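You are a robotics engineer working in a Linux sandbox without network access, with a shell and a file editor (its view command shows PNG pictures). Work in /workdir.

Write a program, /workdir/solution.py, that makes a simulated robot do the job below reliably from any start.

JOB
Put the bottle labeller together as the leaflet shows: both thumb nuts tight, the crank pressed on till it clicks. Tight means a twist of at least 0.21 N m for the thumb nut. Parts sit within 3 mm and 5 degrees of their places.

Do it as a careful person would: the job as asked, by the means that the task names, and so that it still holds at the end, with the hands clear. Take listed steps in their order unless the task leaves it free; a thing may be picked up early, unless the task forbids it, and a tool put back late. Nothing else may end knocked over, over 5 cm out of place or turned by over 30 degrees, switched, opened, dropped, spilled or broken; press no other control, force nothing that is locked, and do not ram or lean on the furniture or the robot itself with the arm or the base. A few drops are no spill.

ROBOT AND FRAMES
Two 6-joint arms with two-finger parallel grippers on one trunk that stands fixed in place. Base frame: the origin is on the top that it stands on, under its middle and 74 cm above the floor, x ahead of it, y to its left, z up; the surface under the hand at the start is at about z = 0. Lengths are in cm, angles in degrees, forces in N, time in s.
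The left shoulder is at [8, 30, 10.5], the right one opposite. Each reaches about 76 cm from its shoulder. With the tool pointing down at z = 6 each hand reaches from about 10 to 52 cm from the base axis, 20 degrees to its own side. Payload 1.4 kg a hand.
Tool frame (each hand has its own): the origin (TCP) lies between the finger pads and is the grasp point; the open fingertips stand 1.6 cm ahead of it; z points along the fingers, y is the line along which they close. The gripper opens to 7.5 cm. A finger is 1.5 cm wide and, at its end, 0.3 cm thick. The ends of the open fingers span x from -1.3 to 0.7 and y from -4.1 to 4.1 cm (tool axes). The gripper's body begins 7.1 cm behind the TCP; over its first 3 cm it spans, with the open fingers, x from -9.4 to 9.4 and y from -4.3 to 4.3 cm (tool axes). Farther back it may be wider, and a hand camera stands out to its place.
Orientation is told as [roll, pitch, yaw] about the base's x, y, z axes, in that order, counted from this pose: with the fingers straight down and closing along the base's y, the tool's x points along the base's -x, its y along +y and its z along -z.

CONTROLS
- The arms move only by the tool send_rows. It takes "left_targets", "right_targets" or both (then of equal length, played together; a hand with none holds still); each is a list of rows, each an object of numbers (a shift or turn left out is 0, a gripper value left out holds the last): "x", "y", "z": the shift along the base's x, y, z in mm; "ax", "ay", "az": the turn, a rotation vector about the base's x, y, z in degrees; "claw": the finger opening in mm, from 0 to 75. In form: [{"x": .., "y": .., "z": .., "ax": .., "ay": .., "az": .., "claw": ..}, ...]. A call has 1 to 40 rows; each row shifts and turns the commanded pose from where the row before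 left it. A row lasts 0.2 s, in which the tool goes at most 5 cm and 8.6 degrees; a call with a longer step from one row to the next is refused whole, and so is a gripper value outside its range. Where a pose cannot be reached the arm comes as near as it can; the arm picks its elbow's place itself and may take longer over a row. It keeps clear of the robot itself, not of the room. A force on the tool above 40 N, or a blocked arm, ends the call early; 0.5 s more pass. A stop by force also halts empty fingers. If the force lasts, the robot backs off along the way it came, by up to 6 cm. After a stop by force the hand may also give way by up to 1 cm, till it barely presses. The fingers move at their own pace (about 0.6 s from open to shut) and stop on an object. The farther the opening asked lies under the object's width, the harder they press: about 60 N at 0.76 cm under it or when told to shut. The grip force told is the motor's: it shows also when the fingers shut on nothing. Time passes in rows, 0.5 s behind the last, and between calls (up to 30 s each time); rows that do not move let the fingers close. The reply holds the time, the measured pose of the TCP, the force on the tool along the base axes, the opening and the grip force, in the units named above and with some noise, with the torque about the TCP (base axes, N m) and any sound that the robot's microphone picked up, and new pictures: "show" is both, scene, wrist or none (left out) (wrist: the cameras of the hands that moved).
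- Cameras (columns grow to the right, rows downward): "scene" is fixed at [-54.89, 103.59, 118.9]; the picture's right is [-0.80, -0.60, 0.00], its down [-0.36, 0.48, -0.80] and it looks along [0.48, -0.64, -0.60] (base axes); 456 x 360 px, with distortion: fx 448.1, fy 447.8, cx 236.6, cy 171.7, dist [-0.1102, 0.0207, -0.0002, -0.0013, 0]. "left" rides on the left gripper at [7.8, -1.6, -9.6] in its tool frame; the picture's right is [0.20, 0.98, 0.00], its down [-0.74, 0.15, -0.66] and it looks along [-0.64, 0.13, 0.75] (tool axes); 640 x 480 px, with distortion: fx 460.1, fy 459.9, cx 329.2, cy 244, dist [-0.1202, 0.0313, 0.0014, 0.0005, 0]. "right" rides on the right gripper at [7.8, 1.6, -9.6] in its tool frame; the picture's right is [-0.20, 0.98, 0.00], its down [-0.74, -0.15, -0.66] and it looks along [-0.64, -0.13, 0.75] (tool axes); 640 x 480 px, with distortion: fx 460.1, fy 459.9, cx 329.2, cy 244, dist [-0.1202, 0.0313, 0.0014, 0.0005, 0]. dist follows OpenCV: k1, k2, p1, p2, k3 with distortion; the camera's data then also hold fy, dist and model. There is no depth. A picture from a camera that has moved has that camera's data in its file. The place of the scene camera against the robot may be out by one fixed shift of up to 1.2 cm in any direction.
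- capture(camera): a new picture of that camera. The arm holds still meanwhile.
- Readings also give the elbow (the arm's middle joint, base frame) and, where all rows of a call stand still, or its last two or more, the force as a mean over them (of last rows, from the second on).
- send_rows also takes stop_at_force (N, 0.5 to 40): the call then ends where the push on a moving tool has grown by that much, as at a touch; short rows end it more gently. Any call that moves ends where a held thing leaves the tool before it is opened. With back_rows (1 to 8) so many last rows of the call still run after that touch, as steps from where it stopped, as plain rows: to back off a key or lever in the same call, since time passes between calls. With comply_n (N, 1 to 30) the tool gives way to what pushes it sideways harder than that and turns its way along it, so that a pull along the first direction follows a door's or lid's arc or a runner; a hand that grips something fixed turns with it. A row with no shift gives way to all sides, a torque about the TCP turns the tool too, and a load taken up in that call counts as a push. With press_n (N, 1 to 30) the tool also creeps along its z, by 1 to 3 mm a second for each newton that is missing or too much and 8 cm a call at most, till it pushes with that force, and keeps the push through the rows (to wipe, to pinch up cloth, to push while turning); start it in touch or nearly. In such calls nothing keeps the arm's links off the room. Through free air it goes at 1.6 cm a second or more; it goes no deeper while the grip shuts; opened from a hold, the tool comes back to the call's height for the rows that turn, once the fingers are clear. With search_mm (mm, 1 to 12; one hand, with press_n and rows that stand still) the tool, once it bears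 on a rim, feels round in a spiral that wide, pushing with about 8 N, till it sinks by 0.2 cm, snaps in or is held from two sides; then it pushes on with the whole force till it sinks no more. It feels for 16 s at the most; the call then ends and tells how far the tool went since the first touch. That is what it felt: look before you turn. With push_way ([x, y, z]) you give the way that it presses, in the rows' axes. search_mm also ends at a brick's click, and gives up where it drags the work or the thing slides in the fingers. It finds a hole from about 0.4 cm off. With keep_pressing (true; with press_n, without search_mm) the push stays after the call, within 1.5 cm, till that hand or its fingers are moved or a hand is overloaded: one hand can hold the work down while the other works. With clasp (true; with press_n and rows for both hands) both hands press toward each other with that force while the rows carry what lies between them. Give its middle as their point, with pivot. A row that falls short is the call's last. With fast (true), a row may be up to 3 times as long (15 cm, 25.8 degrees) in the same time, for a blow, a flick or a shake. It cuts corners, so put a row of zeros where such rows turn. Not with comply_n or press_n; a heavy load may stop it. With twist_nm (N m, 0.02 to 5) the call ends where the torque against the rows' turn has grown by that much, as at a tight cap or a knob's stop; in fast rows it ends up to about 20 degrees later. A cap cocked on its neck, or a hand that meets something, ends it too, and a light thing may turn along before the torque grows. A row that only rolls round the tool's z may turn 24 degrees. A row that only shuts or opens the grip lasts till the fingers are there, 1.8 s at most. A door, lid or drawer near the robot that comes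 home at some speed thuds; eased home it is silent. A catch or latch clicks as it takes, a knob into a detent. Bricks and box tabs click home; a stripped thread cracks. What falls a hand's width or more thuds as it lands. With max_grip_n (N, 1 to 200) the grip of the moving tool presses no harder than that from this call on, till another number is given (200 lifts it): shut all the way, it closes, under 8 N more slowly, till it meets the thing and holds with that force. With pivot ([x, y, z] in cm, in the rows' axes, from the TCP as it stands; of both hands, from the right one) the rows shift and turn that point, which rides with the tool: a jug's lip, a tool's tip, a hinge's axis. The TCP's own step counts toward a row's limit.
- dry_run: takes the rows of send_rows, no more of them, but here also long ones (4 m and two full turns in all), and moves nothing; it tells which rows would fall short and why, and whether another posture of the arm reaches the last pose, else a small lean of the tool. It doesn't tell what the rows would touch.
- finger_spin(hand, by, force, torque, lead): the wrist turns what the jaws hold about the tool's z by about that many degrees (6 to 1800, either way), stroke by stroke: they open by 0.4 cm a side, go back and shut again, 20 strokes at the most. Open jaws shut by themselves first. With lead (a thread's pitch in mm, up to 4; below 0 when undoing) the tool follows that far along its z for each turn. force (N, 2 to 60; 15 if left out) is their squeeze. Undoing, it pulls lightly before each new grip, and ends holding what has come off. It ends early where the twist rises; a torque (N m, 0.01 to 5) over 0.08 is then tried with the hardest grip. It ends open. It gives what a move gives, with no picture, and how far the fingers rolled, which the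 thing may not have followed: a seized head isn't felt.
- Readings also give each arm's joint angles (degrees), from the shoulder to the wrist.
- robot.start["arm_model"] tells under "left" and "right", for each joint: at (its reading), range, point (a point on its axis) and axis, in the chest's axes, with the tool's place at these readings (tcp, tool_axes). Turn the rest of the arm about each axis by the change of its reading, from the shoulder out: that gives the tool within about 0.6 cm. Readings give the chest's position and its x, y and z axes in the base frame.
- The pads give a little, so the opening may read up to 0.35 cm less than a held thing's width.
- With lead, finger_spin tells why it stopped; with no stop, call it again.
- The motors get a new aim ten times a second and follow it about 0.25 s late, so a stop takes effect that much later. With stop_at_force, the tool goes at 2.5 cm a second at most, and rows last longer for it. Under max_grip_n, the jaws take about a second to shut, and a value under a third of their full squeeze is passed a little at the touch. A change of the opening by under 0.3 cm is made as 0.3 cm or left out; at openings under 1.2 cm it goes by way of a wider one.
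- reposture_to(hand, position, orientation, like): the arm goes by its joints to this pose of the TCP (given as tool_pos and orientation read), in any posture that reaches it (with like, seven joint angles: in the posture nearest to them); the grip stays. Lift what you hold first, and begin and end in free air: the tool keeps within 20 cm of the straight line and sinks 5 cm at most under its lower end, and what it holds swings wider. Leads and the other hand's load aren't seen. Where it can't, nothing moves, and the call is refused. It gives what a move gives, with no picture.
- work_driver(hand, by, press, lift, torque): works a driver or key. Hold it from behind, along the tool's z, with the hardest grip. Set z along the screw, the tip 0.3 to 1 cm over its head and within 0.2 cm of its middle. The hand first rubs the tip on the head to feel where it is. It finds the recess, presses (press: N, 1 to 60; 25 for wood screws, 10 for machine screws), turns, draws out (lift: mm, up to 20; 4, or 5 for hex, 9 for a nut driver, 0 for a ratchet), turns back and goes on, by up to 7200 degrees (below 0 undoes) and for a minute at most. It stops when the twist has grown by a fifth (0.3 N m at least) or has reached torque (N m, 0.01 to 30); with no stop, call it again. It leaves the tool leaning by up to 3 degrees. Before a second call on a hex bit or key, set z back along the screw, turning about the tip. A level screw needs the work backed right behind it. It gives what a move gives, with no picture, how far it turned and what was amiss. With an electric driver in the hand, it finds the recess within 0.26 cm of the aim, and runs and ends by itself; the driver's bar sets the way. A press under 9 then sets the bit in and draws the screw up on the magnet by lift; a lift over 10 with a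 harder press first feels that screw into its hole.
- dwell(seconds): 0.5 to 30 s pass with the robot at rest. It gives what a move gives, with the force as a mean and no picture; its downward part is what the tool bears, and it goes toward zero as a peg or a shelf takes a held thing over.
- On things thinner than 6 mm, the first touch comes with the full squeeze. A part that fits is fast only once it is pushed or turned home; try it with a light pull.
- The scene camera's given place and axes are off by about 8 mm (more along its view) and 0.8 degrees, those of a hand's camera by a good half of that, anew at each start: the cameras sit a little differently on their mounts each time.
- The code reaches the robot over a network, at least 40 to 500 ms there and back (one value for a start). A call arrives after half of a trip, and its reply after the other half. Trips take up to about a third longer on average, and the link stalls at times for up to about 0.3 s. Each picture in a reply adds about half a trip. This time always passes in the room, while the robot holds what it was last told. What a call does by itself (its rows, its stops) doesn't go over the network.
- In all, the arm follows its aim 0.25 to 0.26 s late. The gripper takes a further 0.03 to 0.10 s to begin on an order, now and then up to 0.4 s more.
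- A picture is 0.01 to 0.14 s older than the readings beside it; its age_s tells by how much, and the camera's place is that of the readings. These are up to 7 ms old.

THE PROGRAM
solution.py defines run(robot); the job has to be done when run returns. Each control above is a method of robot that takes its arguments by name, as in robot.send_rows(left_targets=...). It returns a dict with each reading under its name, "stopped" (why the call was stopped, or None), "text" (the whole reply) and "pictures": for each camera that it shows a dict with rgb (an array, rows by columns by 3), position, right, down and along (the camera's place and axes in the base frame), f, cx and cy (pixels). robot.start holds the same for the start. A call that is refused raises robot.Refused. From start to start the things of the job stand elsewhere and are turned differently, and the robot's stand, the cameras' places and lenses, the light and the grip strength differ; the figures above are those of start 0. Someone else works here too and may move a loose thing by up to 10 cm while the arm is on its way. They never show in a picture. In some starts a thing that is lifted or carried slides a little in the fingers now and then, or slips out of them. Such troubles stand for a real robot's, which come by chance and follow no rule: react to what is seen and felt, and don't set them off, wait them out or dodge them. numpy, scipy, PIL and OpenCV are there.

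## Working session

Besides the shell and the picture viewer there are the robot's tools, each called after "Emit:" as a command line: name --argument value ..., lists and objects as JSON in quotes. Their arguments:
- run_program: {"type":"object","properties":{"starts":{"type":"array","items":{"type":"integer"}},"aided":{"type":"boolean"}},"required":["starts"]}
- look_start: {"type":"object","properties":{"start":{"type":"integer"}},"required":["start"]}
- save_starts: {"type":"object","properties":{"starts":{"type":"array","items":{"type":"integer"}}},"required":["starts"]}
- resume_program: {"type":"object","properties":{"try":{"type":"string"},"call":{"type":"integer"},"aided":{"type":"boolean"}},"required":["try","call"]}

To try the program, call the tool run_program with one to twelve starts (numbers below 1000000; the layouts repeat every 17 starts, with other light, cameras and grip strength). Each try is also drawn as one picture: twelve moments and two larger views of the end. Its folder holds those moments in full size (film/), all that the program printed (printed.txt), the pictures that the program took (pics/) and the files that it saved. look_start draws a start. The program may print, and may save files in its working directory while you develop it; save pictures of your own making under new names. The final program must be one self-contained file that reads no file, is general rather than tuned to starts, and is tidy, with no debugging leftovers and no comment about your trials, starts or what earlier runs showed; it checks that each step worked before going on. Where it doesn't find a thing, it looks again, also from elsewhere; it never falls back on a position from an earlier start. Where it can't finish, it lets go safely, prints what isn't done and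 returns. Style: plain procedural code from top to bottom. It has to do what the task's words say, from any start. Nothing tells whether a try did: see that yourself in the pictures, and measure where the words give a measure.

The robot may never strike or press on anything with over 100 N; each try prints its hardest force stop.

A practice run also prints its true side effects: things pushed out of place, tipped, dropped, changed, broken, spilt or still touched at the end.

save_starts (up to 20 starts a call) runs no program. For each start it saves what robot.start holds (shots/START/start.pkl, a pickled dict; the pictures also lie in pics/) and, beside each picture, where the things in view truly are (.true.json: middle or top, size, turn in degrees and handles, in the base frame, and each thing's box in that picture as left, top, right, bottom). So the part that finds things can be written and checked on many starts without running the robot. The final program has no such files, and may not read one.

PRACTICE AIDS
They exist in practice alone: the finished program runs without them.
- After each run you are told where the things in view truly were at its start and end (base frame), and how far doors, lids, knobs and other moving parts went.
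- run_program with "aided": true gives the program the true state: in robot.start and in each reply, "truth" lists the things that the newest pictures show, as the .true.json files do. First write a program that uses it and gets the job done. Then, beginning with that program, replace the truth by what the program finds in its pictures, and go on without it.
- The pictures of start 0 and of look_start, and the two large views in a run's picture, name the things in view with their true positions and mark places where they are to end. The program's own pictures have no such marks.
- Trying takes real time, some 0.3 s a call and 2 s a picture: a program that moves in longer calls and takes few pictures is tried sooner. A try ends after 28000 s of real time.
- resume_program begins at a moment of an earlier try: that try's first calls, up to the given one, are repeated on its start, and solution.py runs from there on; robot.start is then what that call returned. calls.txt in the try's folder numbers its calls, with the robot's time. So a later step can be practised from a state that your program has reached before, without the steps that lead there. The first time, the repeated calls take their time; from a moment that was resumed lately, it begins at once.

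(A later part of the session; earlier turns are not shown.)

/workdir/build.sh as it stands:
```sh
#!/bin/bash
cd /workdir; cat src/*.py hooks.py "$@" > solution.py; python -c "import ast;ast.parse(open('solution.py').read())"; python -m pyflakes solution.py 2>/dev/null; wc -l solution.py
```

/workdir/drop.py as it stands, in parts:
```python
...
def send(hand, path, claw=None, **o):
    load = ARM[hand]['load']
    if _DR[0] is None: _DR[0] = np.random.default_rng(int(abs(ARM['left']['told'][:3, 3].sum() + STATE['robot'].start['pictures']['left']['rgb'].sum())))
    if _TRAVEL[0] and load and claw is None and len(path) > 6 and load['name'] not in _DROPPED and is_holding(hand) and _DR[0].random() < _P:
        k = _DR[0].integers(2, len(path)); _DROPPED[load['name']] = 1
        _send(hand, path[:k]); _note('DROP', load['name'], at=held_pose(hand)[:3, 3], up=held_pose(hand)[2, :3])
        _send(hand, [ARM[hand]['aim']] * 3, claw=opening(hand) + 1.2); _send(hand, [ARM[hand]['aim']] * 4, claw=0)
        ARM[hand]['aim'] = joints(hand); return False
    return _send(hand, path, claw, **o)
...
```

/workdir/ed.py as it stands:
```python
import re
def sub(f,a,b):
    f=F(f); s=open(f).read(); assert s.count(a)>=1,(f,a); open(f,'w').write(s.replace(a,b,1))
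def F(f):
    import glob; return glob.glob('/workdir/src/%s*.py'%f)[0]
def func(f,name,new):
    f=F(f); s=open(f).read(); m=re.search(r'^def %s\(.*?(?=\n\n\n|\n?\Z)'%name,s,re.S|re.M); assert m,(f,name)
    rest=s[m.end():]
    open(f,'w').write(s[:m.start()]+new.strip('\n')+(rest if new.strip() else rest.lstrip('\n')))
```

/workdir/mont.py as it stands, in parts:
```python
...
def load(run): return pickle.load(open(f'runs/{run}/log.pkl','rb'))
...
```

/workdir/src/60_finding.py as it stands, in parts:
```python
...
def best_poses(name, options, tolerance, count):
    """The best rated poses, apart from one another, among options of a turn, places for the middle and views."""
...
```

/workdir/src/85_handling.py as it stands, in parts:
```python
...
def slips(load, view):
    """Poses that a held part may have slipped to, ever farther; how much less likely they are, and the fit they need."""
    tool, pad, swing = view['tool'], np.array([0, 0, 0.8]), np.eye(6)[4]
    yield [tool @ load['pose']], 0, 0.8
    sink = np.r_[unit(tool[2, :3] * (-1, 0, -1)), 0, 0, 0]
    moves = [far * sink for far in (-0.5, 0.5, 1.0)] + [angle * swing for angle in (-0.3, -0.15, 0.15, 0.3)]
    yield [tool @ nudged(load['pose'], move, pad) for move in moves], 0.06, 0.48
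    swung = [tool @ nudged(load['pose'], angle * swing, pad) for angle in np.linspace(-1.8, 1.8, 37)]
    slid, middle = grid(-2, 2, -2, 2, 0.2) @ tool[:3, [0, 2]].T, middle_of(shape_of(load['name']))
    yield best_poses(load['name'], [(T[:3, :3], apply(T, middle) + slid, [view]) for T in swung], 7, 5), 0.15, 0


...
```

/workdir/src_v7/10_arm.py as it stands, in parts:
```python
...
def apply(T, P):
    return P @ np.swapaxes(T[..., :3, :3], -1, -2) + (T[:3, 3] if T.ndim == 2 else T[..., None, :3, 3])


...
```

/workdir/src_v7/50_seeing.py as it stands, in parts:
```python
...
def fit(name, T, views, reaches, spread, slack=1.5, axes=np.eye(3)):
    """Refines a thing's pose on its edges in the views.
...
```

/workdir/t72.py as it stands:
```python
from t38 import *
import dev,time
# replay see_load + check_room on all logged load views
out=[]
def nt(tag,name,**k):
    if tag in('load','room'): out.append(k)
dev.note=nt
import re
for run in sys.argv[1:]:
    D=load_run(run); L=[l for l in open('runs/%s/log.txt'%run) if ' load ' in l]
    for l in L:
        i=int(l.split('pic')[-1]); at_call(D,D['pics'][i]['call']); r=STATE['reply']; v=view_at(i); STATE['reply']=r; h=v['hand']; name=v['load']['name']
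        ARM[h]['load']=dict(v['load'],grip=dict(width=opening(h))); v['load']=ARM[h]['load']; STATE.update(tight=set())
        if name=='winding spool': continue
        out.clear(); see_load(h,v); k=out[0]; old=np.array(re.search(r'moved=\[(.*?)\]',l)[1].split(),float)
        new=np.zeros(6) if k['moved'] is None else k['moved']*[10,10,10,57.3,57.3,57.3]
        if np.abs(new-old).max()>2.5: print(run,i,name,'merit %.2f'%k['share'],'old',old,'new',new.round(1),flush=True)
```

View /workdir/pics/m.png

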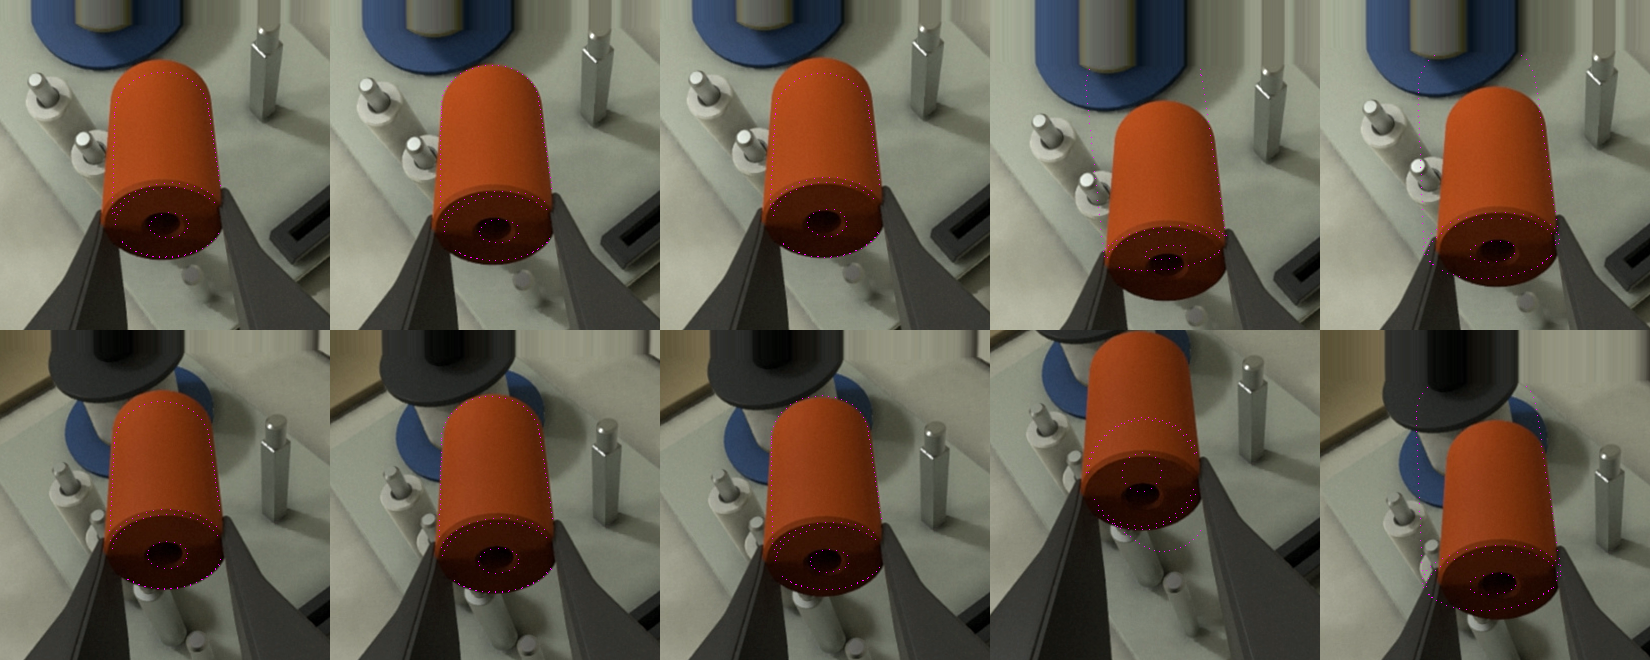

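```bash
cd /workdir; cat > e1.py <<'E'
from ed import *
sub('85','''    yield best_poses(load['name'], [(T[:3, :3], apply(T, middle) + slid, [view]) for T in swung], 7, 5), 0.15, 0
''','''    starts = best_poses(load['name'], [(T[:3, :3], apply(T, middle) + slid, [view]) for T in swung], 7, 5)
    yield [fit(load['name'], T, [view], (14, 9, 6, 4), [1, 0.1, 1, 0.02, 0.3, 0.02], 0.01, tool[:3, :3])[0]
           for T in starts], 0.15, 0
''')
E
python e1.py; (python t72.py 020_start516 019_start422 019_start424 019_start415 020_start510 > /tmp/a0 & python t72.py 020_start515 020_start521 019_start423 017_start315 019_start420 > /tmp/a1; wait; cat /tmp/a0 /tmp/a1); cat mc.sh; cat fake.py | head -60
```

```text
020_start516 138 press roller merit 0.65 old [-4.2  0.  -5.3 -0.  -8.1 -0. ] new [48.9  1.4 26.5 -1.9 67.9 -0.7]
020_start516 139 press roller merit 0.67 old [ -6.5   0.1 -11.1  -0.1 -16.   -0.1] new [48.9  1.4 26.4 -1.9 67.9 -0.6]
020_start516 140 press roller merit 0.66 old [-0.5  0.1 -0.1  0.   0.4  0.1] new [55.1  1.  37.3 -1.4 83.8 -0.8]
020_start516 141 press roller merit 0.66 old [ -2.1  -0.2 -12.1  -0.  -16.6  -0. ] new [55.2  1.  37.2 -1.4 84.  -0.6]
019_start422 169 crank merit 0.36 old [ 2.4  0.5 -0.  -0.1 16.2 -0. ] new [ 0.2  0.5  0.2 -0.   0.7  0. ]
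019_start424 177 crank merit 0.35 old [ 2.8  0.2 -0.4 -0.1 17.1  0.1] new [-0.1  0.4 -0.   0.  -0.  -0.1]
019_start415 135 thumb nut 2 merit 0.55 old [ 2.3  0.3 -1.9  0.  17.9 -0. ] new [-0.6 -0.1  1.   0.2 20.8 -0. ]
020_start515 215 crank merit 0.51 old [0.6 0.  0.6 0.  0.3 0. ] new [-1.1 -0.4  4.7 -0.9 -1.9  1.3]
020_start515 216 crank merit 0.49 old [ 1.9  0.   3.2 -0.1  7.4  0.2] new [-1.9 -0.7  5.2 -1.1 -2.   0.6]
020_start515 221 crank merit 0.55 old [ 0.7 -0.3 -0.2  0.   6.1  0.4] new [-0.1 -0.1 -0.4 -0.   0.4  0. ]
020_start521 95 guide roller 1 merit 0.49 old [-1.2  0.2 -0.6  0.  -1.6  0.1] new [-2.9  0.8  4.3 -0.5 -0.4 -1.8]
019_start423 175 crank merit 0.45 old [ 0.3  0.4  0.8  0.1  6.5 -0.1] new [-0.1  0.6  0.   0.1  0.5 -0.4]
017_start315 48 label reel merit 0.58 old [ 1.  -0.5 -1.1 -0.4  1.7  0.2] new [ 5.3 -2.7 -5.9 -0.8  3.2  0.4]
#!/bin/bash
python3 t46.py "($1)[0::2]" $2 > /tmp/o0.txt 2>&1 & python3 t46.py "($1)[1::2]" $2 > /tmp/o1.txt 2>&1; wait
cat /tmp/o[01].txt | sort -k2 -n > /tmp/mc.txt; grep -v "^ok " /tmp/mc.txt | cut -c1-200; wc -l < /tmp/mc.txt
import sys,pickle,numpy as np
ns={}; exec(open('solution.py').read(),ns)
from scipy.spatial.transform import Rotation as Ro
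class R:
    def __init__(s): s.start=pickle.load(open('shots/3/start.pkl','rb')); s.r=dict(s.start); s.n=0
    def send_rows(s,**k):
        for h in('left','right'):
            for row in k.get(h+'_targets',[]):
                s.n+=1
                d=np.array([row.get(a,0) for a in 'xyz']); a=np.array([row.get(a,0) for a in('ax','ay','az')])
                assert np.linalg.norm(d)<=50 and np.linalg.norm(a)<=8.6,(d,a)
                s.r[h+'_tool_pos']=np.array(s.r[h+'_tool_pos'])+d/10
                s.r[h+'_orientation']=(Ro.from_rotvec(a,degrees=True)*Ro.from_euler('xyz',s.r[h+'_orientation'],degrees=True)).as_euler('xyz',degrees=True)
        return dict(s.r)
    def capture(s,camera): return {**s.r,'pictures':{}}
r=R(); ns['run'](r); print(r.n,len(ns['LOG']))
```

```bash
cd /workdir; sed -i 's/_DR\[0\].random() < _P:/_DR[0].random() < (0.85 if load["name"][:4] in ("peel", "brid", "cran") else _P):/' drop.py; ./build.sh drop.py
```

```text
2145 solution.py
```

Emit:
run_program --starts '[612,613,615,616,618,620,621,623,625,626]' --aided true

```text
start 612: the program ran to its end; ended at 2430 s after 1121 calls; force stops 0; side effects: none; picture: runs/021_start612/film.png
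truly, at the start (base frame, cm): reel plate middle [48.3, 25.6, 1.8], turned -165.0 degrees; reel cover middle [45.1, 11.8, 1.9], turned -1.0 degrees; guide roller middle [33.8, -33.8, 3.3], turned -133.0 degrees; guide roller middle [48.4, -41.1, 2.5], turned -111.0 degrees; press roller middle [23.8, -55.2, 3.3], turned -72.0 degrees; bridge bar middle [23.6, -43.7, 2.0], turned -87.0 degrees; peel plate middle [40.6, -53.9, 3.6], turned -87.0 degrees; winding spool middle [35.4, -42.9, 3.5], turned -169.0 degrees; thumb nut middle [20.8, 17.4, 0.8], turned 156.0 degrees; thumb nut middle [38.7, 28.3, 1.2], turned 111.0 degrees; crank middle [45.9, -57.9, 1.5], turned -98.0 degrees; parts board middle [32.7, -45.3, 1.1], turned -87.0 degrees; parts board middle [34.5, 14.9, 0.4], turned -92.0 degrees; labeller deck middle [34.5, -15.0, 4.8], turned -90.0 degrees; leaflet middle [60.9, -6.9, 13.3], turned -89.0 degrees
truly, at the end (base frame, cm): reel plate middle [36.3, -7.9, 2.7], turned 138.0 degrees; label reel middle [36.3, -7.8, 4.3], turned 177.0 degrees; reel cover middle [36.3, -7.8, 7.0], turned -22.0 degrees; guide roller middle [29.6, -14.6, 4.1], turned -42.0 degrees; guide roller middle [29.6, -18.2, 4.1], turned -20.0 degrees; press roller middle [29.6, -25.4, 4.1], turned 3.0 degrees; bridge bar middle [29.5, -19.9, 7.2], turned -90.0 degrees; peel plate middle [36.5, -26.0, 4.5], turned -1.0 degrees; winding spool middle [37.3, -37.5, 3.5], turned -147.0 degrees; thumb nut middle [5.8, 16.8, 0.7], turned 34.0 degrees; thumb nut middle [36.3, -7.8, 9.5], turned 160.0 degrees; crank middle [45.9, -57.9, 1.5], turned -98.0 degrees; parts board middle [32.7, -45.3, 1.1], turned -87.0 degrees; labeller deck middle [34.5, -15.0, 4.8], turned -90.0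 degrees; parts board middle [34.6, 14.9, 0.4], turned -92.0 degrees
the right hand was stopped on its way
the right hand was stopped on its way
the right hand was stopped on its way
the right hand was stopped on its way
the right hand was stopped on its way
no grasp was found for the thumb nut 2
no grasp was found for the thumb nut 2
no grasp was found for the thumb nut 2
no grasp was found for the thumb nut 2
FAILED thumb nut 2
the right hand was stopped on its way
the right hand was stopped on its way
the right hand was stopped on its way
the right hand was stopped on its way
the right hand was stopped on its way
the right hand was stopped on its way
FAILED winding spool
the right hand was stopped on its way
the right hand was stopped on its way
the right hand was stopped on its way
the right hand was stopped on its way
the right hand was stopped on its way
FAILED crank
The labeller is put together.
real 1816 s, cpu 385 s, 297 MB, 1121 calls, 236 pics

start 613: the program ran to its end; ended at 3146 s after 1547 calls; force stops 0; side effects: none; picture: runs/021_start613/film.png
truly, at the start (base frame, cm): reel plate middle [39.8, 24.0, 1.9], turned -81.0 degrees; label reel middle [25.0, 23.7, 3.1], turned -122.0 degrees; reel cover middle [42.5, 11.1, 1.9], turned -81.0 degrees; guide roller middle [18.3, -53.5, 1.1], turned -80.0 degrees; guide roller middle [36.4, -32.2, 3.3], turned 90.0 degrees; press roller middle [27.1, -54.3, 3.3], turned -102.0 degrees; bridge bar middle [24.8, -44.0, 2.0], turned -84.0 degrees; peel plate middle [42.3, -53.4, 3.6], turned -84.0 degrees; winding spool middle [47.6, -54.2, 3.5], turned -34.0 degrees; thumb nut middle [28.5, 7.6, 1.5], turned -121.0 degrees; thumb nut middle [26.4, 16.1, 1.5], turned 165.0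 degrees; crank middle [38.6, -43.6, 1.8], turned -130.0 degrees; parts board middle [34.7, 16.9, 0.4], turned -81.0 degrees; parts board middle [33.9, -45.1, 1.1], turned -84.0 degrees
truly, at the end (base frame, cm): reel plate middle [40.5, -4.0, 2.7], turned -123.0 degrees; label reel middle [36.4, -7.7, 4.2], turned 150.0 degrees; reel cover middle [36.3, -7.8, 6.9], turned -79.0 degrees; guide roller middle [29.6, -18.2, 4.1], turned -148.0 degrees; guide roller middle [29.6, -14.6, 4.1], turned 150.0 degrees; press roller middle [29.5, -25.4, 4.1], turned 173.0 degrees; bridge bar middle [29.5, -20.0, 7.2], turned 90.0 degrees; peel plate middle [36.5, -26.0, 4.5], turned -1.0 degrees; winding spool middle [38.0, -19.5, 4.3], turned -3.0 degrees; thumb nut middle [36.3, -7.8, 9.5], turned -91.0 degrees; thumb nut middle [29.5, -21.8, 9.0], turned -39.0 degrees; crank middle [39.8, -19.5, 9.3], turned -90.0 degrees; parts board middle [34.0, -45.2, 1.1], turned -84.0 degrees; labeller deck middle [34.5, -15.0, 4.8], turned -90.0 degrees; parts board middle [34.7, 16.9, 0.4], turned -81.0 degrees; leaflet middle [61.9, -15.6, 13.3], turned -89.0 degrees
the left hand was stopped on its way
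the reel plate was not found
the reel plate was not found
the reel plate was not found
the reel plate was not found
FAILED reel plate
the left hand was stopped on its way
the right hand was stopped on its way
the right hand was stopped on its way
the left hand was stopped on its way
the right hand was stopped on its way
the right hand was stopped on its way
the right hand was stopped on its way
The labeller is put together.
real 2061 s, cpu 305 s, 295 MB, 1547 calls, 378 pics

start 615: the program ran to its end; ended at 3388 s after 1582 calls; force stops 0; side effects: none; picture: runs/021_start615/film.png
truly, at the start (base frame, cm): reel plate middle [41.7, 27.8, 1.9], turned -16.0 degrees; label reel middle [24.7, 18.4, 3.1], turned -169.0 degrees; reel cover middle [43.3, 6.1, 1.9], turned 90.0 degrees; guide roller middle [34.1, -28.9, 2.5], turned 111.0 degrees; guide roller middle [46.2, -54.9, 3.3], turned 179.0 degrees; press roller middle [37.9, -54.8, 3.3], turned -126.0 degrees; bridge bar middle [25.5, -42.0, 2.0], turned -90.0 degrees; peel plate middle [42.0, -53.0, 3.6], turned -90.0 degrees; winding spool middle [49.0, -38.2, 3.2], turned 39.0 degrees; thumb nut middle [27.8, 3.0, 1.5], turned -72.0 degrees; thumb nut middle [22.7, 4.4, 1.5], turned 86.0 degrees; crank middle [32.3, -40.1, 1.8], turned -179.0 degrees; parts board middle [34.5, -44.0, 1.1], turned -90.0 degrees; parts board middle [34.0, 14.2, 0.4], turned -87.0 degrees; leaflet middle [59.6, -4.7, 13.3], turned -91.0 degrees; labeller deck middle [34.5, -15.0, 4.8], turned -90.0 degrees
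truly, at the end (base frame, cm): reel plate middle [33.2, -0.4, 1.1], turned 133.0 degrees; label reel middle [36.3, -7.8, 3.9], turned 101.0 degrees; reel cover middle [36.3, -7.8, 6.6], turned 129.0 degrees; guide roller middle [29.5, -18.2, 4.1], turned 106.0 degrees; guide roller middle [29.6, -14.6, 4.1], turned -134.0 degrees; press roller middle [29.5, -25.4, 4.1], turned 16.0 degrees; bridge bar middle [29.5, -20.0, 7.2], turned 90.0 degrees; peel plate middle [36.5, -25.9, 4.5], turned 180.0 degrees; winding spool middle [38.0, -19.5, 4.3], turned 90.0 degrees; thumb nut middle [36.3, -7.8, 9.5], turned 26.0 degrees; thumb nut middle [29.5, -21.8, 9.0], turned 73.0 degrees; crank middle [39.8, -19.5, 9.3], turned -90.0 degrees; parts board middle [34.5, -44.0, 1.1], turned -90.0 degrees; labeller deck middle [34.5, -15.0, 4.8], turned -90.0 degrees; parts board middle [34.0, 14.3, 0.4], turned -87.0 degrees
the left hand was stopped on its way
the fingers missed the reel plate
the fingers missed the reel plate
the fingers missed the reel plate
the fingers missed the reel plate
FAILED reel plate
the left hand was stopped on its way
the reel cover does not come to sit in its place
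the right hand was stopped on its way
the right hand was stopped on its way
the right hand was stopped on its way
the right hand was stopped on its way
the right hand was stopped on its way
The labeller is put together.
real 1992 s, cpu 240 s, 297 MB, 1582 calls, 304 pics

start 616: the program ran to its end; ended at 2763 s after 1415 calls; force stops 0; side effects: none; picture: runs/021_start616/film.png
truly, at the start (base frame, cm): reel plate middle [47.1, 26.7, 1.8], turned 167.0 degrees; label reel middle [27.9, 25.6, 3.1], turned 147.0 degrees; reel cover middle [34.2, 7.4, 1.9], turned 88.0 degrees; guide roller middle [34.9, -59.5, 1.1], turned 179.0 degrees; guide roller middle [40.9, -29.2, 2.0], turned -123.0 degrees; press roller middle [42.1, -41.4, 3.3], turned -39.0 degrees; bridge bar middle [25.2, -42.0, 2.0], turned -91.0 degrees; peel plate middle [41.6, -53.3, 3.6], turned -91.0 degrees; thumb nut middle [28.2, 15.5, 1.5], turned 179.0 degrees; thumb nut middle [21.1, 7.6, 1.5], turned -134.0 degrees; crank middle [45.0, -34.3, 1.8], turned 59.0 degrees; labeller deck middle [34.5, -15.0, 4.8], turned -90.0 degrees; parts board middle [34.2, -44.2, 1.1], turned -91.0 degrees; parts board middle [33.7, 13.5, 0.4], turned -93.0 degrees; leaflet middle [61.0, -7.5, 13.3], turned -90.0 degrees
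truly, at the end (base frame, cm): reel plate middle [36.4, -7.8, 2.7], turned 107.0 degrees; label reel middle [36.4, -7.8, 4.3], turned -163.0 degrees; reel cover middle [36.3, -7.8, 7.0], turned 44.0 degrees; guide roller middle [29.5, -14.6, 4.1], turned 107.0 degrees; guide roller middle [29.5, -18.3, 4.1], turned -58.0 degrees; press roller middle [29.5, -25.3, 4.1], turned 81.0 degrees; bridge bar middle [29.5, -20.1, 7.2], turned 90.0 degrees; peel plate middle [36.5, -26.0, 4.5], turned -180.0 degrees; winding spool middle [37.9, -19.5, 4.3], turned -180.0 degrees; thumb nut middle [29.5, -21.8, 9.0], turned 49.0 degrees; thumb nut middle [36.3, -7.8, 9.5], turned 168.0 degrees; crank middle [39.8, -19.5, 9.3], turned -90.0 degrees; parts board middle [34.2, -44.2, 1.1], turned -91.0 degrees; labeller deck middle [34.5, -15.0, 4.8], turned -90.0 degrees; parts board middle [33.7, 13.5, 0.4], turned -93.0 degrees
the left hand was stopped on its way
the left hand was stopped on its way
the right hand was stopped on its way
the right hand was stopped on its way
the right hand was stopped on its way
the right hand was stopped on its way
the fingers missed the bridge bar
the left hand was stopped on its way
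the right hand was stopped on its way
the right hand was stopped on its way
the right hand was stopped on its way
The labeller is put together.
real 1906 s, cpu 304 s, 290 MB, 1415 calls, 315 pics

start 618: the program ran to its end; ended at 2672 s after 1134 calls; force stops 0; side effects: none; picture: runs/021_start618/film.png
truly, at the start (base frame, cm): reel plate middle [42.3, 19.9, 1.9], turned 75.0 degrees; label reel middle [20.9, 25.9, 3.1], turned 166.0 degrees; reel cover middle [39.4, 7.8, 1.9], turned -93.0 degrees; guide roller middle [26.7, -41.8, 3.3], turned -168.0 degrees; guide roller middle [48.4, -39.9, 2.5], turned 166.0 degrees; press roller middle [32.7, -38.3, 3.3], turned 4.0 degrees; bridge bar middle [23.2, -44.3, 2.0], turned -82.0 degrees; peel plate middle [41.1, -52.8, 3.6], turned -82.0 degrees; winding spool middle [41.2, -36.7, 3.5], turned -99.0 degrees; thumb nut middle [20.7, 5.4, 1.5], turned -60.0 degrees; thumb nut middle [30.3, 6.1, 1.5], turned 90.0 degrees; crank middle [35.6, -52.0, 1.8], turned 65.0 degrees; parts board middle [33.0, 15.2, 0.4], turned -93.0 degrees; parts board middle [32.4, -45.0, 1.1], turned -82.0 degrees
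truly, at the end (base frame, cm): reel plate middle [36.3, -7.9, 2.7], turned 83.0 degrees; label reel middle [36.3, -7.9, 4.3], turned -169.0 degrees; reel cover middle [37.5, 3.2, 1.9], turned 96.0 degrees; guide roller middle [29.5, -14.6, 4.1], turned 178.0 degrees; guide roller middle [29.6, -18.2, 4.1], turned -102.0 degrees; press roller middle [29.5, -25.4, 4.1], turned 134.0 degrees; bridge bar middle [29.4, -20.1, 7.2], turned 90.0 degrees; peel plate middle [36.5, -26.0, 4.5], turned 0.0 degrees; winding spool middle [38.0, -19.5, 4.3], turned -89.0 degrees; thumb nut middle [29.5, -21.8, 9.0], turned -17.0 degrees; thumb nut middle [36.3, -7.8, 9.5], turned 70.0 degrees; crank middle [39.8, -19.5, 9.3], turned -90.0 degrees; parts board middle [32.4, -45.0, 1.1], turned -82.0 degrees; labeller deck middle [34.5, -15.0, 4.8], turned -90.0 degrees; parts board middle [33.0, 15.2, 0.4], turned -93.0 degrees; leaflet middle [58.4, -11.8, 13.3], turned -90.0 degrees
the left hand was stopped on its way
the right hand was stopped on its way
the fingers missed the reel cover
the fingers missed the reel cover
the fingers missed the reel cover
the fingers missed the reel cover
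FAILED reel cover
the right hand was stopped on its way
the right hand was stopped on its way
the right hand was stopped on its way
the right hand was stopped on its way
the right hand was stopped on its way
the right hand was stopped on its way
The labeller is put together.
real 1603 s, cpu 195 s, 287 MB, 1134 calls, 244 pics

start 620: the program ran to its end; ended at 2151 s after 1184 calls; force stops 0; side effects: none; picture: runs/021_start620/film.png
truly, at the start (base frame, cm): reel plate middle [36.8, 26.1, 1.9], turned -74.0 degrees; label reel middle [25.6, 26.1, 3.1], turned 156.0 degrees; reel cover middle [42.2, 12.4, 1.9], turned -13.0 degrees; guide roller middle [35.8, -29.2, 2.4], turned 9.0 degrees; press roller middle [16.9, -49.8, 1.5], turned -84.0 degrees; bridge bar middle [25.5, -42.0, 2.0], turned -90.0 degrees; peel plate middle [42.0, -53.0, 3.6], turned -90.0 degrees; winding spool middle [48.6, -49.7, 3.3], turned 180.0 degrees; thumb nut middle [29.3, 12.1, 1.5], turned 127.0 degrees; crank middle [43.3, -40.6, 1.8], turned 133.0 degrees; labeller deck middle [34.5, -15.0, 4.8], turned -90.0 degrees; parts board middle [34.5, 15.2, 0.4], turned -83.0 degrees; parts board middle [34.5, -44.0, 1.1], turned -90.0 degrees; leaflet middle [60.3, -8.6, 13.3], turned -91.0 degrees
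truly, at the end (base frame, cm): reel plate middle [36.3, -7.7, 2.7], turned -152.0 degrees; label reel middle [36.3, -7.8, 4.3], turned 66.0 degrees; reel cover middle [36.3, -7.9, 7.0], turned -29.0 degrees; guide roller middle [29.6, -18.2, 4.1], turned 88.0 degrees; guide roller middle [29.5, -14.5, 4.1], turned -62.0 degrees; press roller middle [29.5, -25.5, 4.1], turned 135.0 degrees; bridge bar middle [29.5, -20.0, 7.2], turned 90.0 degrees; peel plate middle [36.5, -26.0, 4.5], turned 179.0 degrees; winding spool middle [38.0, -19.5, 4.3], turned -91.0 degrees; thumb nut middle [29.5, -21.8, 9.0], turned 106.0 degrees; thumb nut middle [36.3, -7.8, 9.5], turned -176.0 degrees; crank middle [39.8, -19.5, 9.3], turned -90.0 degrees; parts board middle [34.5, -44.0, 1.1], turned -90.0 degrees; labeller deck middle [34.5, -15.0, 4.8], turned -90.0 degrees; parts board middle [34.5, 15.2, 0.4], turned -83.0 degrees
the left hand was stopped on its way
the left hand was stopped on its way
the right hand was stopped on its way
the right hand was stopped on its way
the right hand was stopped on its way
the left hand was stopped on its way
the right hand was stopped on its way
the right hand was stopped on its way
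the right hand was stopped on its way
The labeller is put together.
real 1495 s, cpu 198 s, 281 MB, 1184 calls, 259 pics

start 621: the program ran to its end; ended at 4651 s after 1889 calls; force stops 0; side effects: labeller guide1 on the floor; picture: runs/021_start621/film.png
truly, at the start (base frame, cm): reel plate middle [39.6, 26.2, 1.8], turned -129.0 degrees; label reel middle [21.5, 20.2, 3.1], turned 17.0 degrees; reel cover middle [41.2, 9.3, 1.9], turned -50.0 degrees; guide roller middle [29.3, -37.9, 3.3], turned -6.0 degrees; guide roller middle [51.0, -40.6, 1.1], turned -89.0 degrees; press roller middle [36.9, -50.7, 3.3], turned 127.0 degrees; bridge bar middle [25.5, -42.0, 2.0], turned -90.0 degrees; peel plate middle [42.0, -53.0, 3.6], turned -90.0 degrees; winding spool middle [40.3, -38.4, 3.5], turned 159.0 degrees; thumb nut middle [27.5, 13.2, 1.5], turned 90.0 degrees; thumb nut middle [30.9, 7.9, 1.5], turned -80.0 degrees; crank middle [40.5, -31.1, 1.4], turned -6.0 degrees; parts board middle [34.5, -44.0, 1.1], turned -90.0 degrees; parts board middle [33.4, 12.6, 0.4], turned -92.0 degrees; leaflet middle [58.4, 1.0, 13.3], turned -89.0 degrees; labeller deck middle [34.5, -15.0, 4.8], turned -90.0 degrees
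truly, at the end (base frame, cm): reel plate middle [36.3, -7.9, 2.7], turned 101.0 degrees; label reel middle [36.3, -7.8, 4.3], turned 108.0 degrees; reel cover middle [36.3, -7.8, 7.0], turned -79.0 degrees; guide roller middle [29.5, -14.6, 4.1], turned 55.0 degrees; press roller middle [29.5, -25.4, 4.1], turned -139.0 degrees; bridge bar middle [29.4, -20.0, 7.2], turned -90.0 degrees; peel plate middle [54.8, -34.5, 2.8], turned -4.0 degrees; winding spool middle [38.1, -19.6, 4.3], turned 0.0 degrees; thumb nut middle [36.3, -7.8, 9.5], turned -19.0 degrees; thumb nut middle [29.5, -21.8, 9.0], turned -12.0 degrees; crank middle [39.8, -19.5, 9.3], turned -90.0 degrees; parts board middle [34.5, -44.0, 1.1], turned -90.0 degrees; labeller deck middle [34.5, -15.0, 4.8], turned -90.0 degrees; parts board middle [33.4, 12.5, 0.4], turned -92.0 degrees
the left hand was stopped on its way
the left hand was stopped on its way
the left hand was stopped on its way
the right hand was stopped on its way
the guide roller 2 was not found
the guide roller 2 was not found
the guide roller 2 was not found
the guide roller 2 was not found
FAILED guide roller 2
the right hand was stopped on its way
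the right hand was stopped on its way
the right hand was stopped on its way
the fingers missed the peel plate
the fingers missed the peel plate
the fingers missed the peel plate
the fingers missed the peel plate
FAILED peel plate
the right hand was stopped on its way
the right hand was stopped on its way
the crank slides down beside its place
no place was found to set the crank down
no place was found to set the crank down
the peel plate is no longer where it was
the fingers missed the peel plate
the fingers missed the peel plate
the peel plate is no longer where it was
no grasp was found for the peel plate
FAILED peel plate
The labeller is put together.
real 3176 s, cpu 920 s, 333 MB, 1889 calls, 485 pics

start 623: the program ran to its end; ended at 2910 s after 1414 calls; force stops 0; side effects: none; picture: runs/021_start623/film.png
truly, at the start (base frame, cm): reel plate middle [22.3, 10.9, 1.9], turned 172.0 degrees; reel cover middle [40.9, -1.3, 1.9], turned -85.0 degrees; guide roller middle [48.2, -55.3, 1.1], turned 96.0 degrees; guide roller middle [31.1, -52.2, 3.3], turned 151.0 degrees; press roller middle [29.0, -58.2, 3.3], turned 37.0 degrees; bridge bar middle [22.5, -46.0, 2.0], turned -88.0 degrees; peel plate middle [39.4, -56.3, 3.6], turned -88.0 degrees; winding spool middle [42.3, -38.1, 3.5], turned -52.0 degrees; thumb nut middle [29.0, -1.2, 1.5], turned 97.0 degrees; thumb nut middle [38.6, 7.1, 1.5], turned -46.0 degrees; crank middle [44.9, -48.8, 1.5], turned 9.0 degrees; parts board middle [31.5, -47.6, 1.1], turned -88.0 degrees; parts board middle [29.6, 8.1, 0.4], turned -90.0 degrees; labeller deck middle [34.5, -20.0, 4.8], turned -90.0 degrees; leaflet middle [58.2, -10.3, 13.3], turned -94.0 degrees
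truly, at the end (base frame, cm): reel plate middle [36.3, -12.8, 2.7], turned 91.0 degrees; label reel middle [36.3, -12.8, 4.3], turned -162.0 degrees; reel cover middle [36.3, -12.8, 7.0], turned -152.0 degrees; guide roller middle [29.5, -23.2, 4.1], turned 25.0 degrees; guide roller middle [29.5, -19.6, 4.1], turned -120.0 degrees; press roller middle [29.5, -30.3, 4.1], turned 117.0 degrees; bridge bar middle [29.5, -24.9, 7.2], turned 90.0 degrees; peel plate middle [36.5, -31.0, 4.5], turned 180.0 degrees; winding spool middle [38.0, -24.5, 4.3], turned 0.0 degrees; thumb nut middle [29.5, -26.8, 9.0], turned -88.0 degrees; thumb nut middle [36.3, -12.8, 9.5], turned 70.0 degrees; crank middle [39.8, -24.5, 9.3], turned -90.0 degrees; parts board middle [31.6, -47.6, 1.1], turned -88.0 degrees; labeller deck middle [34.5, -20.0, 4.8], turned -90.0 degrees; leaflet middle [58.2, -10.3, 13.3], turned -94.0 degrees
the left hand was stopped on its way
the right hand was stopped on its way
the right hand was stopped on its way
the right hand was stopped on its way
the right hand was stopped on its way
the right hand was stopped on its way
the thumb nut 2 is no longer where it was
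the thumb nut 2 has moved too far in the fingers
the right hand was stopped on its way
the peel plate is no longer where it was
the right hand was stopped on its way
The labeller is put together.
real 1996 s, cpu 346 s, 379 MB, 1414 calls, 307 pics

start 625: the program ran to its end; ended at 2452 s after 1279 calls; force stops 0; side effects: none; picture: runs/021_start625/film.png
truly, at the start (base frame, cm): reel plate middle [46.2, 21.6, 1.8], turned 174.0 degrees; label reel middle [33.5, 22.3, 2.9], turned 8.0 degrees; reel cover middle [36.7, -1.1, 1.9], turned 7.0 degrees; guide roller middle [44.5, -54.9, 3.3], turned -143.0 degrees; guide roller middle [21.6, -34.0, 1.1], turned -177.0 degrees; press roller middle [22.7, -59.7, 3.3], turned -74.0 degrees; bridge bar middle [23.5, -48.7, 2.0], turned -86.0 degrees; peel plate middle [40.7, -58.6, 3.6], turned -86.0 degrees; winding spool middle [38.8, -38.4, 3.5], turned 102.0 degrees; thumb nut middle [23.9, 8.5, 1.5], turned 76.0 degrees; crank middle [35.1, -54.8, 1.8], turned -49.0 degrees; parts board middle [32.6, -50.1, 1.1], turned -86.0 degrees; parts board middle [34.7, 8.4, 0.4], turned -91.0 degrees
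truly, at the end (base frame, cm): reel plate middle [36.3, -12.9, 2.7], turned -172.0 degrees; label reel middle [36.3, -12.9, 4.3], turned 28.0 degrees; press roller middle [29.5, -30.4, 4.1], turned 120.0 degrees; bridge bar middle [29.4, -25.0, 7.2], turned 90.0 degrees; peel plate middle [36.4, -31.0, 4.5], turned 0.0 degrees; winding spool middle [37.9, -24.5, 4.3], turned 91.0 degrees; thumb nut middle [29.5, -26.8, 9.0], turned -38.0 degrees; crank middle [39.8, -24.5, 9.3], turned -90.0 degrees; parts board middle [32.6, -50.1, 1.1], turned -86.0 degrees; labeller deck middle [34.5, -20.0, 4.8], turned -90.0 degrees; parts board middle [34.7, 8.4, 0.4], turned -91.0 degrees
the left hand was stopped on its way
the right hand was stopped on its way
the right hand was stopped on its way
the right hand was stopped on its way
the bridge bar did not go onto its place
the right hand was stopped on its way
the right hand was stopped on its way
the right hand was stopped on its way
The labeller is put together.
real 1674 s, cpu 217 s, 291 MB, 1279 calls, 269 pics

start 626: the program ran to its end; ended at 1671 s after 908 calls; force stops 0; side effects: none; picture: runs/021_start626/film.png
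truly, at the start (base frame, cm): reel plate middle [43.4, 20.3, 1.9], turned 79.0 degrees; label reel middle [24.7, 25.3, 3.1], turned 174.0 degrees; reel cover middle [36.5, 8.0, 1.9], turned -105.0 degrees; guide roller middle [26.9, -55.6, 3.3], turned -175.0 degrees; guide roller middle [33.8, -54.6, 3.3], turned 93.0 degrees; press roller middle [45.8, -49.6, 3.3], turned -24.0 degrees; bridge bar middle [25.6, -42.3, 2.0], turned -89.0 degrees; peel plate middle [42.3, -53.1, 3.6], turned -89.0 degrees; winding spool middle [44.4, -40.9, 3.5], turned -134.0 degrees; thumb nut middle [27.8, 11.0, 1.5], turned -129.0 degrees; thumb nut middle [48.5, 10.1, 0.7], turned 5.0 degrees; crank middle [34.0, -44.7, 1.8], turned 170.0 degrees; parts board middle [31.7, 16.5, 0.4], turned -105.0 degrees; parts board middle [34.7, -44.2, 1.1], turned -89.0 degrees; leaflet middle [61.3, -7.2, 13.3], turned -90.0 degrees
truly, at the end (base frame, cm): reel plate middle [36.4, -7.8, 2.7], turned 48.0 degrees; label reel middle [36.4, -7.8, 4.3], turned 169.0 degrees; reel cover middle [36.4, -7.8, 7.0], turned -122.0 degrees; guide roller middle [29.6, -18.2, 4.1], turned 31.0 degrees; guide roller middle [29.5, -14.5, 4.1], turned 151.0 degrees; press roller middle [29.5, -25.3, 4.1], turned 80.0 degrees; bridge bar middle [29.5, -20.0, 7.2], turned 90.0 degrees; peel plate middle [36.5, -26.0, 4.5], turned 1.0 degrees; winding spool middle [38.0, -19.5, 4.3], turned -90.0 degrees; thumb nut middle [36.3, -7.8, 9.5], turned -179.0 degrees; thumb nut middle [29.5, -21.8, 9.0], turned -14.0 degrees; crank middle [39.8, -19.5, 9.3], turned -90.0 degrees; parts board middle [34.6, -44.3, 1.1], turned -89.0 degrees; labeller deck middle [34.5, -15.0, 4.8], turned -90.0 degrees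; parts board middle [31.7, 16.5, 0.4], turned -105.0 degrees
the left hand was stopped on its way
the right hand was stopped on its way
the right hand was stopped on its way
The labeller is put together.
real 1159 s, cpu 159 s, 280 MB, 908 calls, 188 pics
```

```bash
cd /workdir && ls && cat build.sh && cat lg.sh && wc -l src/*.py && ls runs | tail -30
```

```text
ba.pkl
build.sh
dev.py
drop.py
e1.py
ed.py
eps
explore2.py
explore_head.py
fake.py
hooks.py
kin.py
layouts.py
lg.sh
mc.sh
mkE.py
mkS.py
mont.py
pics
plan_views.py
resume.py
runs
sba.py
sh.py
shots
show_truth.py
solution.py
src
src_v1
src_v2
src_v3
src_v4
src_v5
src_v6
src_v7
start0
t1.py
t10.py
t11.py
t12.py
t13.py
t14.py
t15.py
t16.py
t17.py
t18.py
t19.py
t2.py
t20.py
t21.py
t21b.py
t22.py
t23.py
t24.py
t25.py
t26.py
t27.py
t28.py
t29.py
t3.py
t30.py
t31.py
t32.py
t33.py
t34.py
t35.py
t36.py
t37.py
t38.py
t39.py
t4.py
t40.py
t41.py
t42.py
t43.py
t44.py
t45.py
t46.py
t47.py
t48.py
t49.py
t5.py
t50.py
t51.py
t52.py
t53.py
t54.py
t55.py
t56.py
t57.py
t58.py
t59.py
t6.py
t60.py
t61.py
t62.py
t63.py
t64.py
t65.py
t66.py
t67.py
t68.py
t69.py
t7.py
t70.py
t71.py
t72.py
t73.py
t8.py
t9.py
views.txt
vis0.py
vis1.py
#!/bin/bash
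cd /workdir; cat src/*.py hooks.py "$@" > solution.py; python -c "import ast;ast.parse(open('solution.py').read())"; python -m pyflakes solution.py 2>/dev/null; wc -l solution.py
#!/bin/bash
grep -v -E "^(left_|right_(elbow|joint|moment|mean|force|finger)|chest|right joints|left joints)" runs/$1/log.txt | cut -c1-200
   25 src/00_head.py
  145 src/10_arm.py
   75 src/20_shapes.py
  124 src/30_space.py
  165 src/40_moves.py
  244 src/50_seeing.py
  293 src/60_finding.py
  255 src/70_looking.py
  245 src/80_planning.py
  487 src/85_handling.py
 2058 total
019_start408
019_start411
019_start412
019_start415
019_start417
019_start418
019_start420
019_start422
019_start423
019_start424
020_start510
020_start511
020_start512
020_start515
020_start516
020_start518
020_start521
020_start523
020_start524
020_start526
021_start612
021_start613
021_start615
021_start616
021_start618
021_start620
021_start621
021_start623
021_start625
021_start626
```

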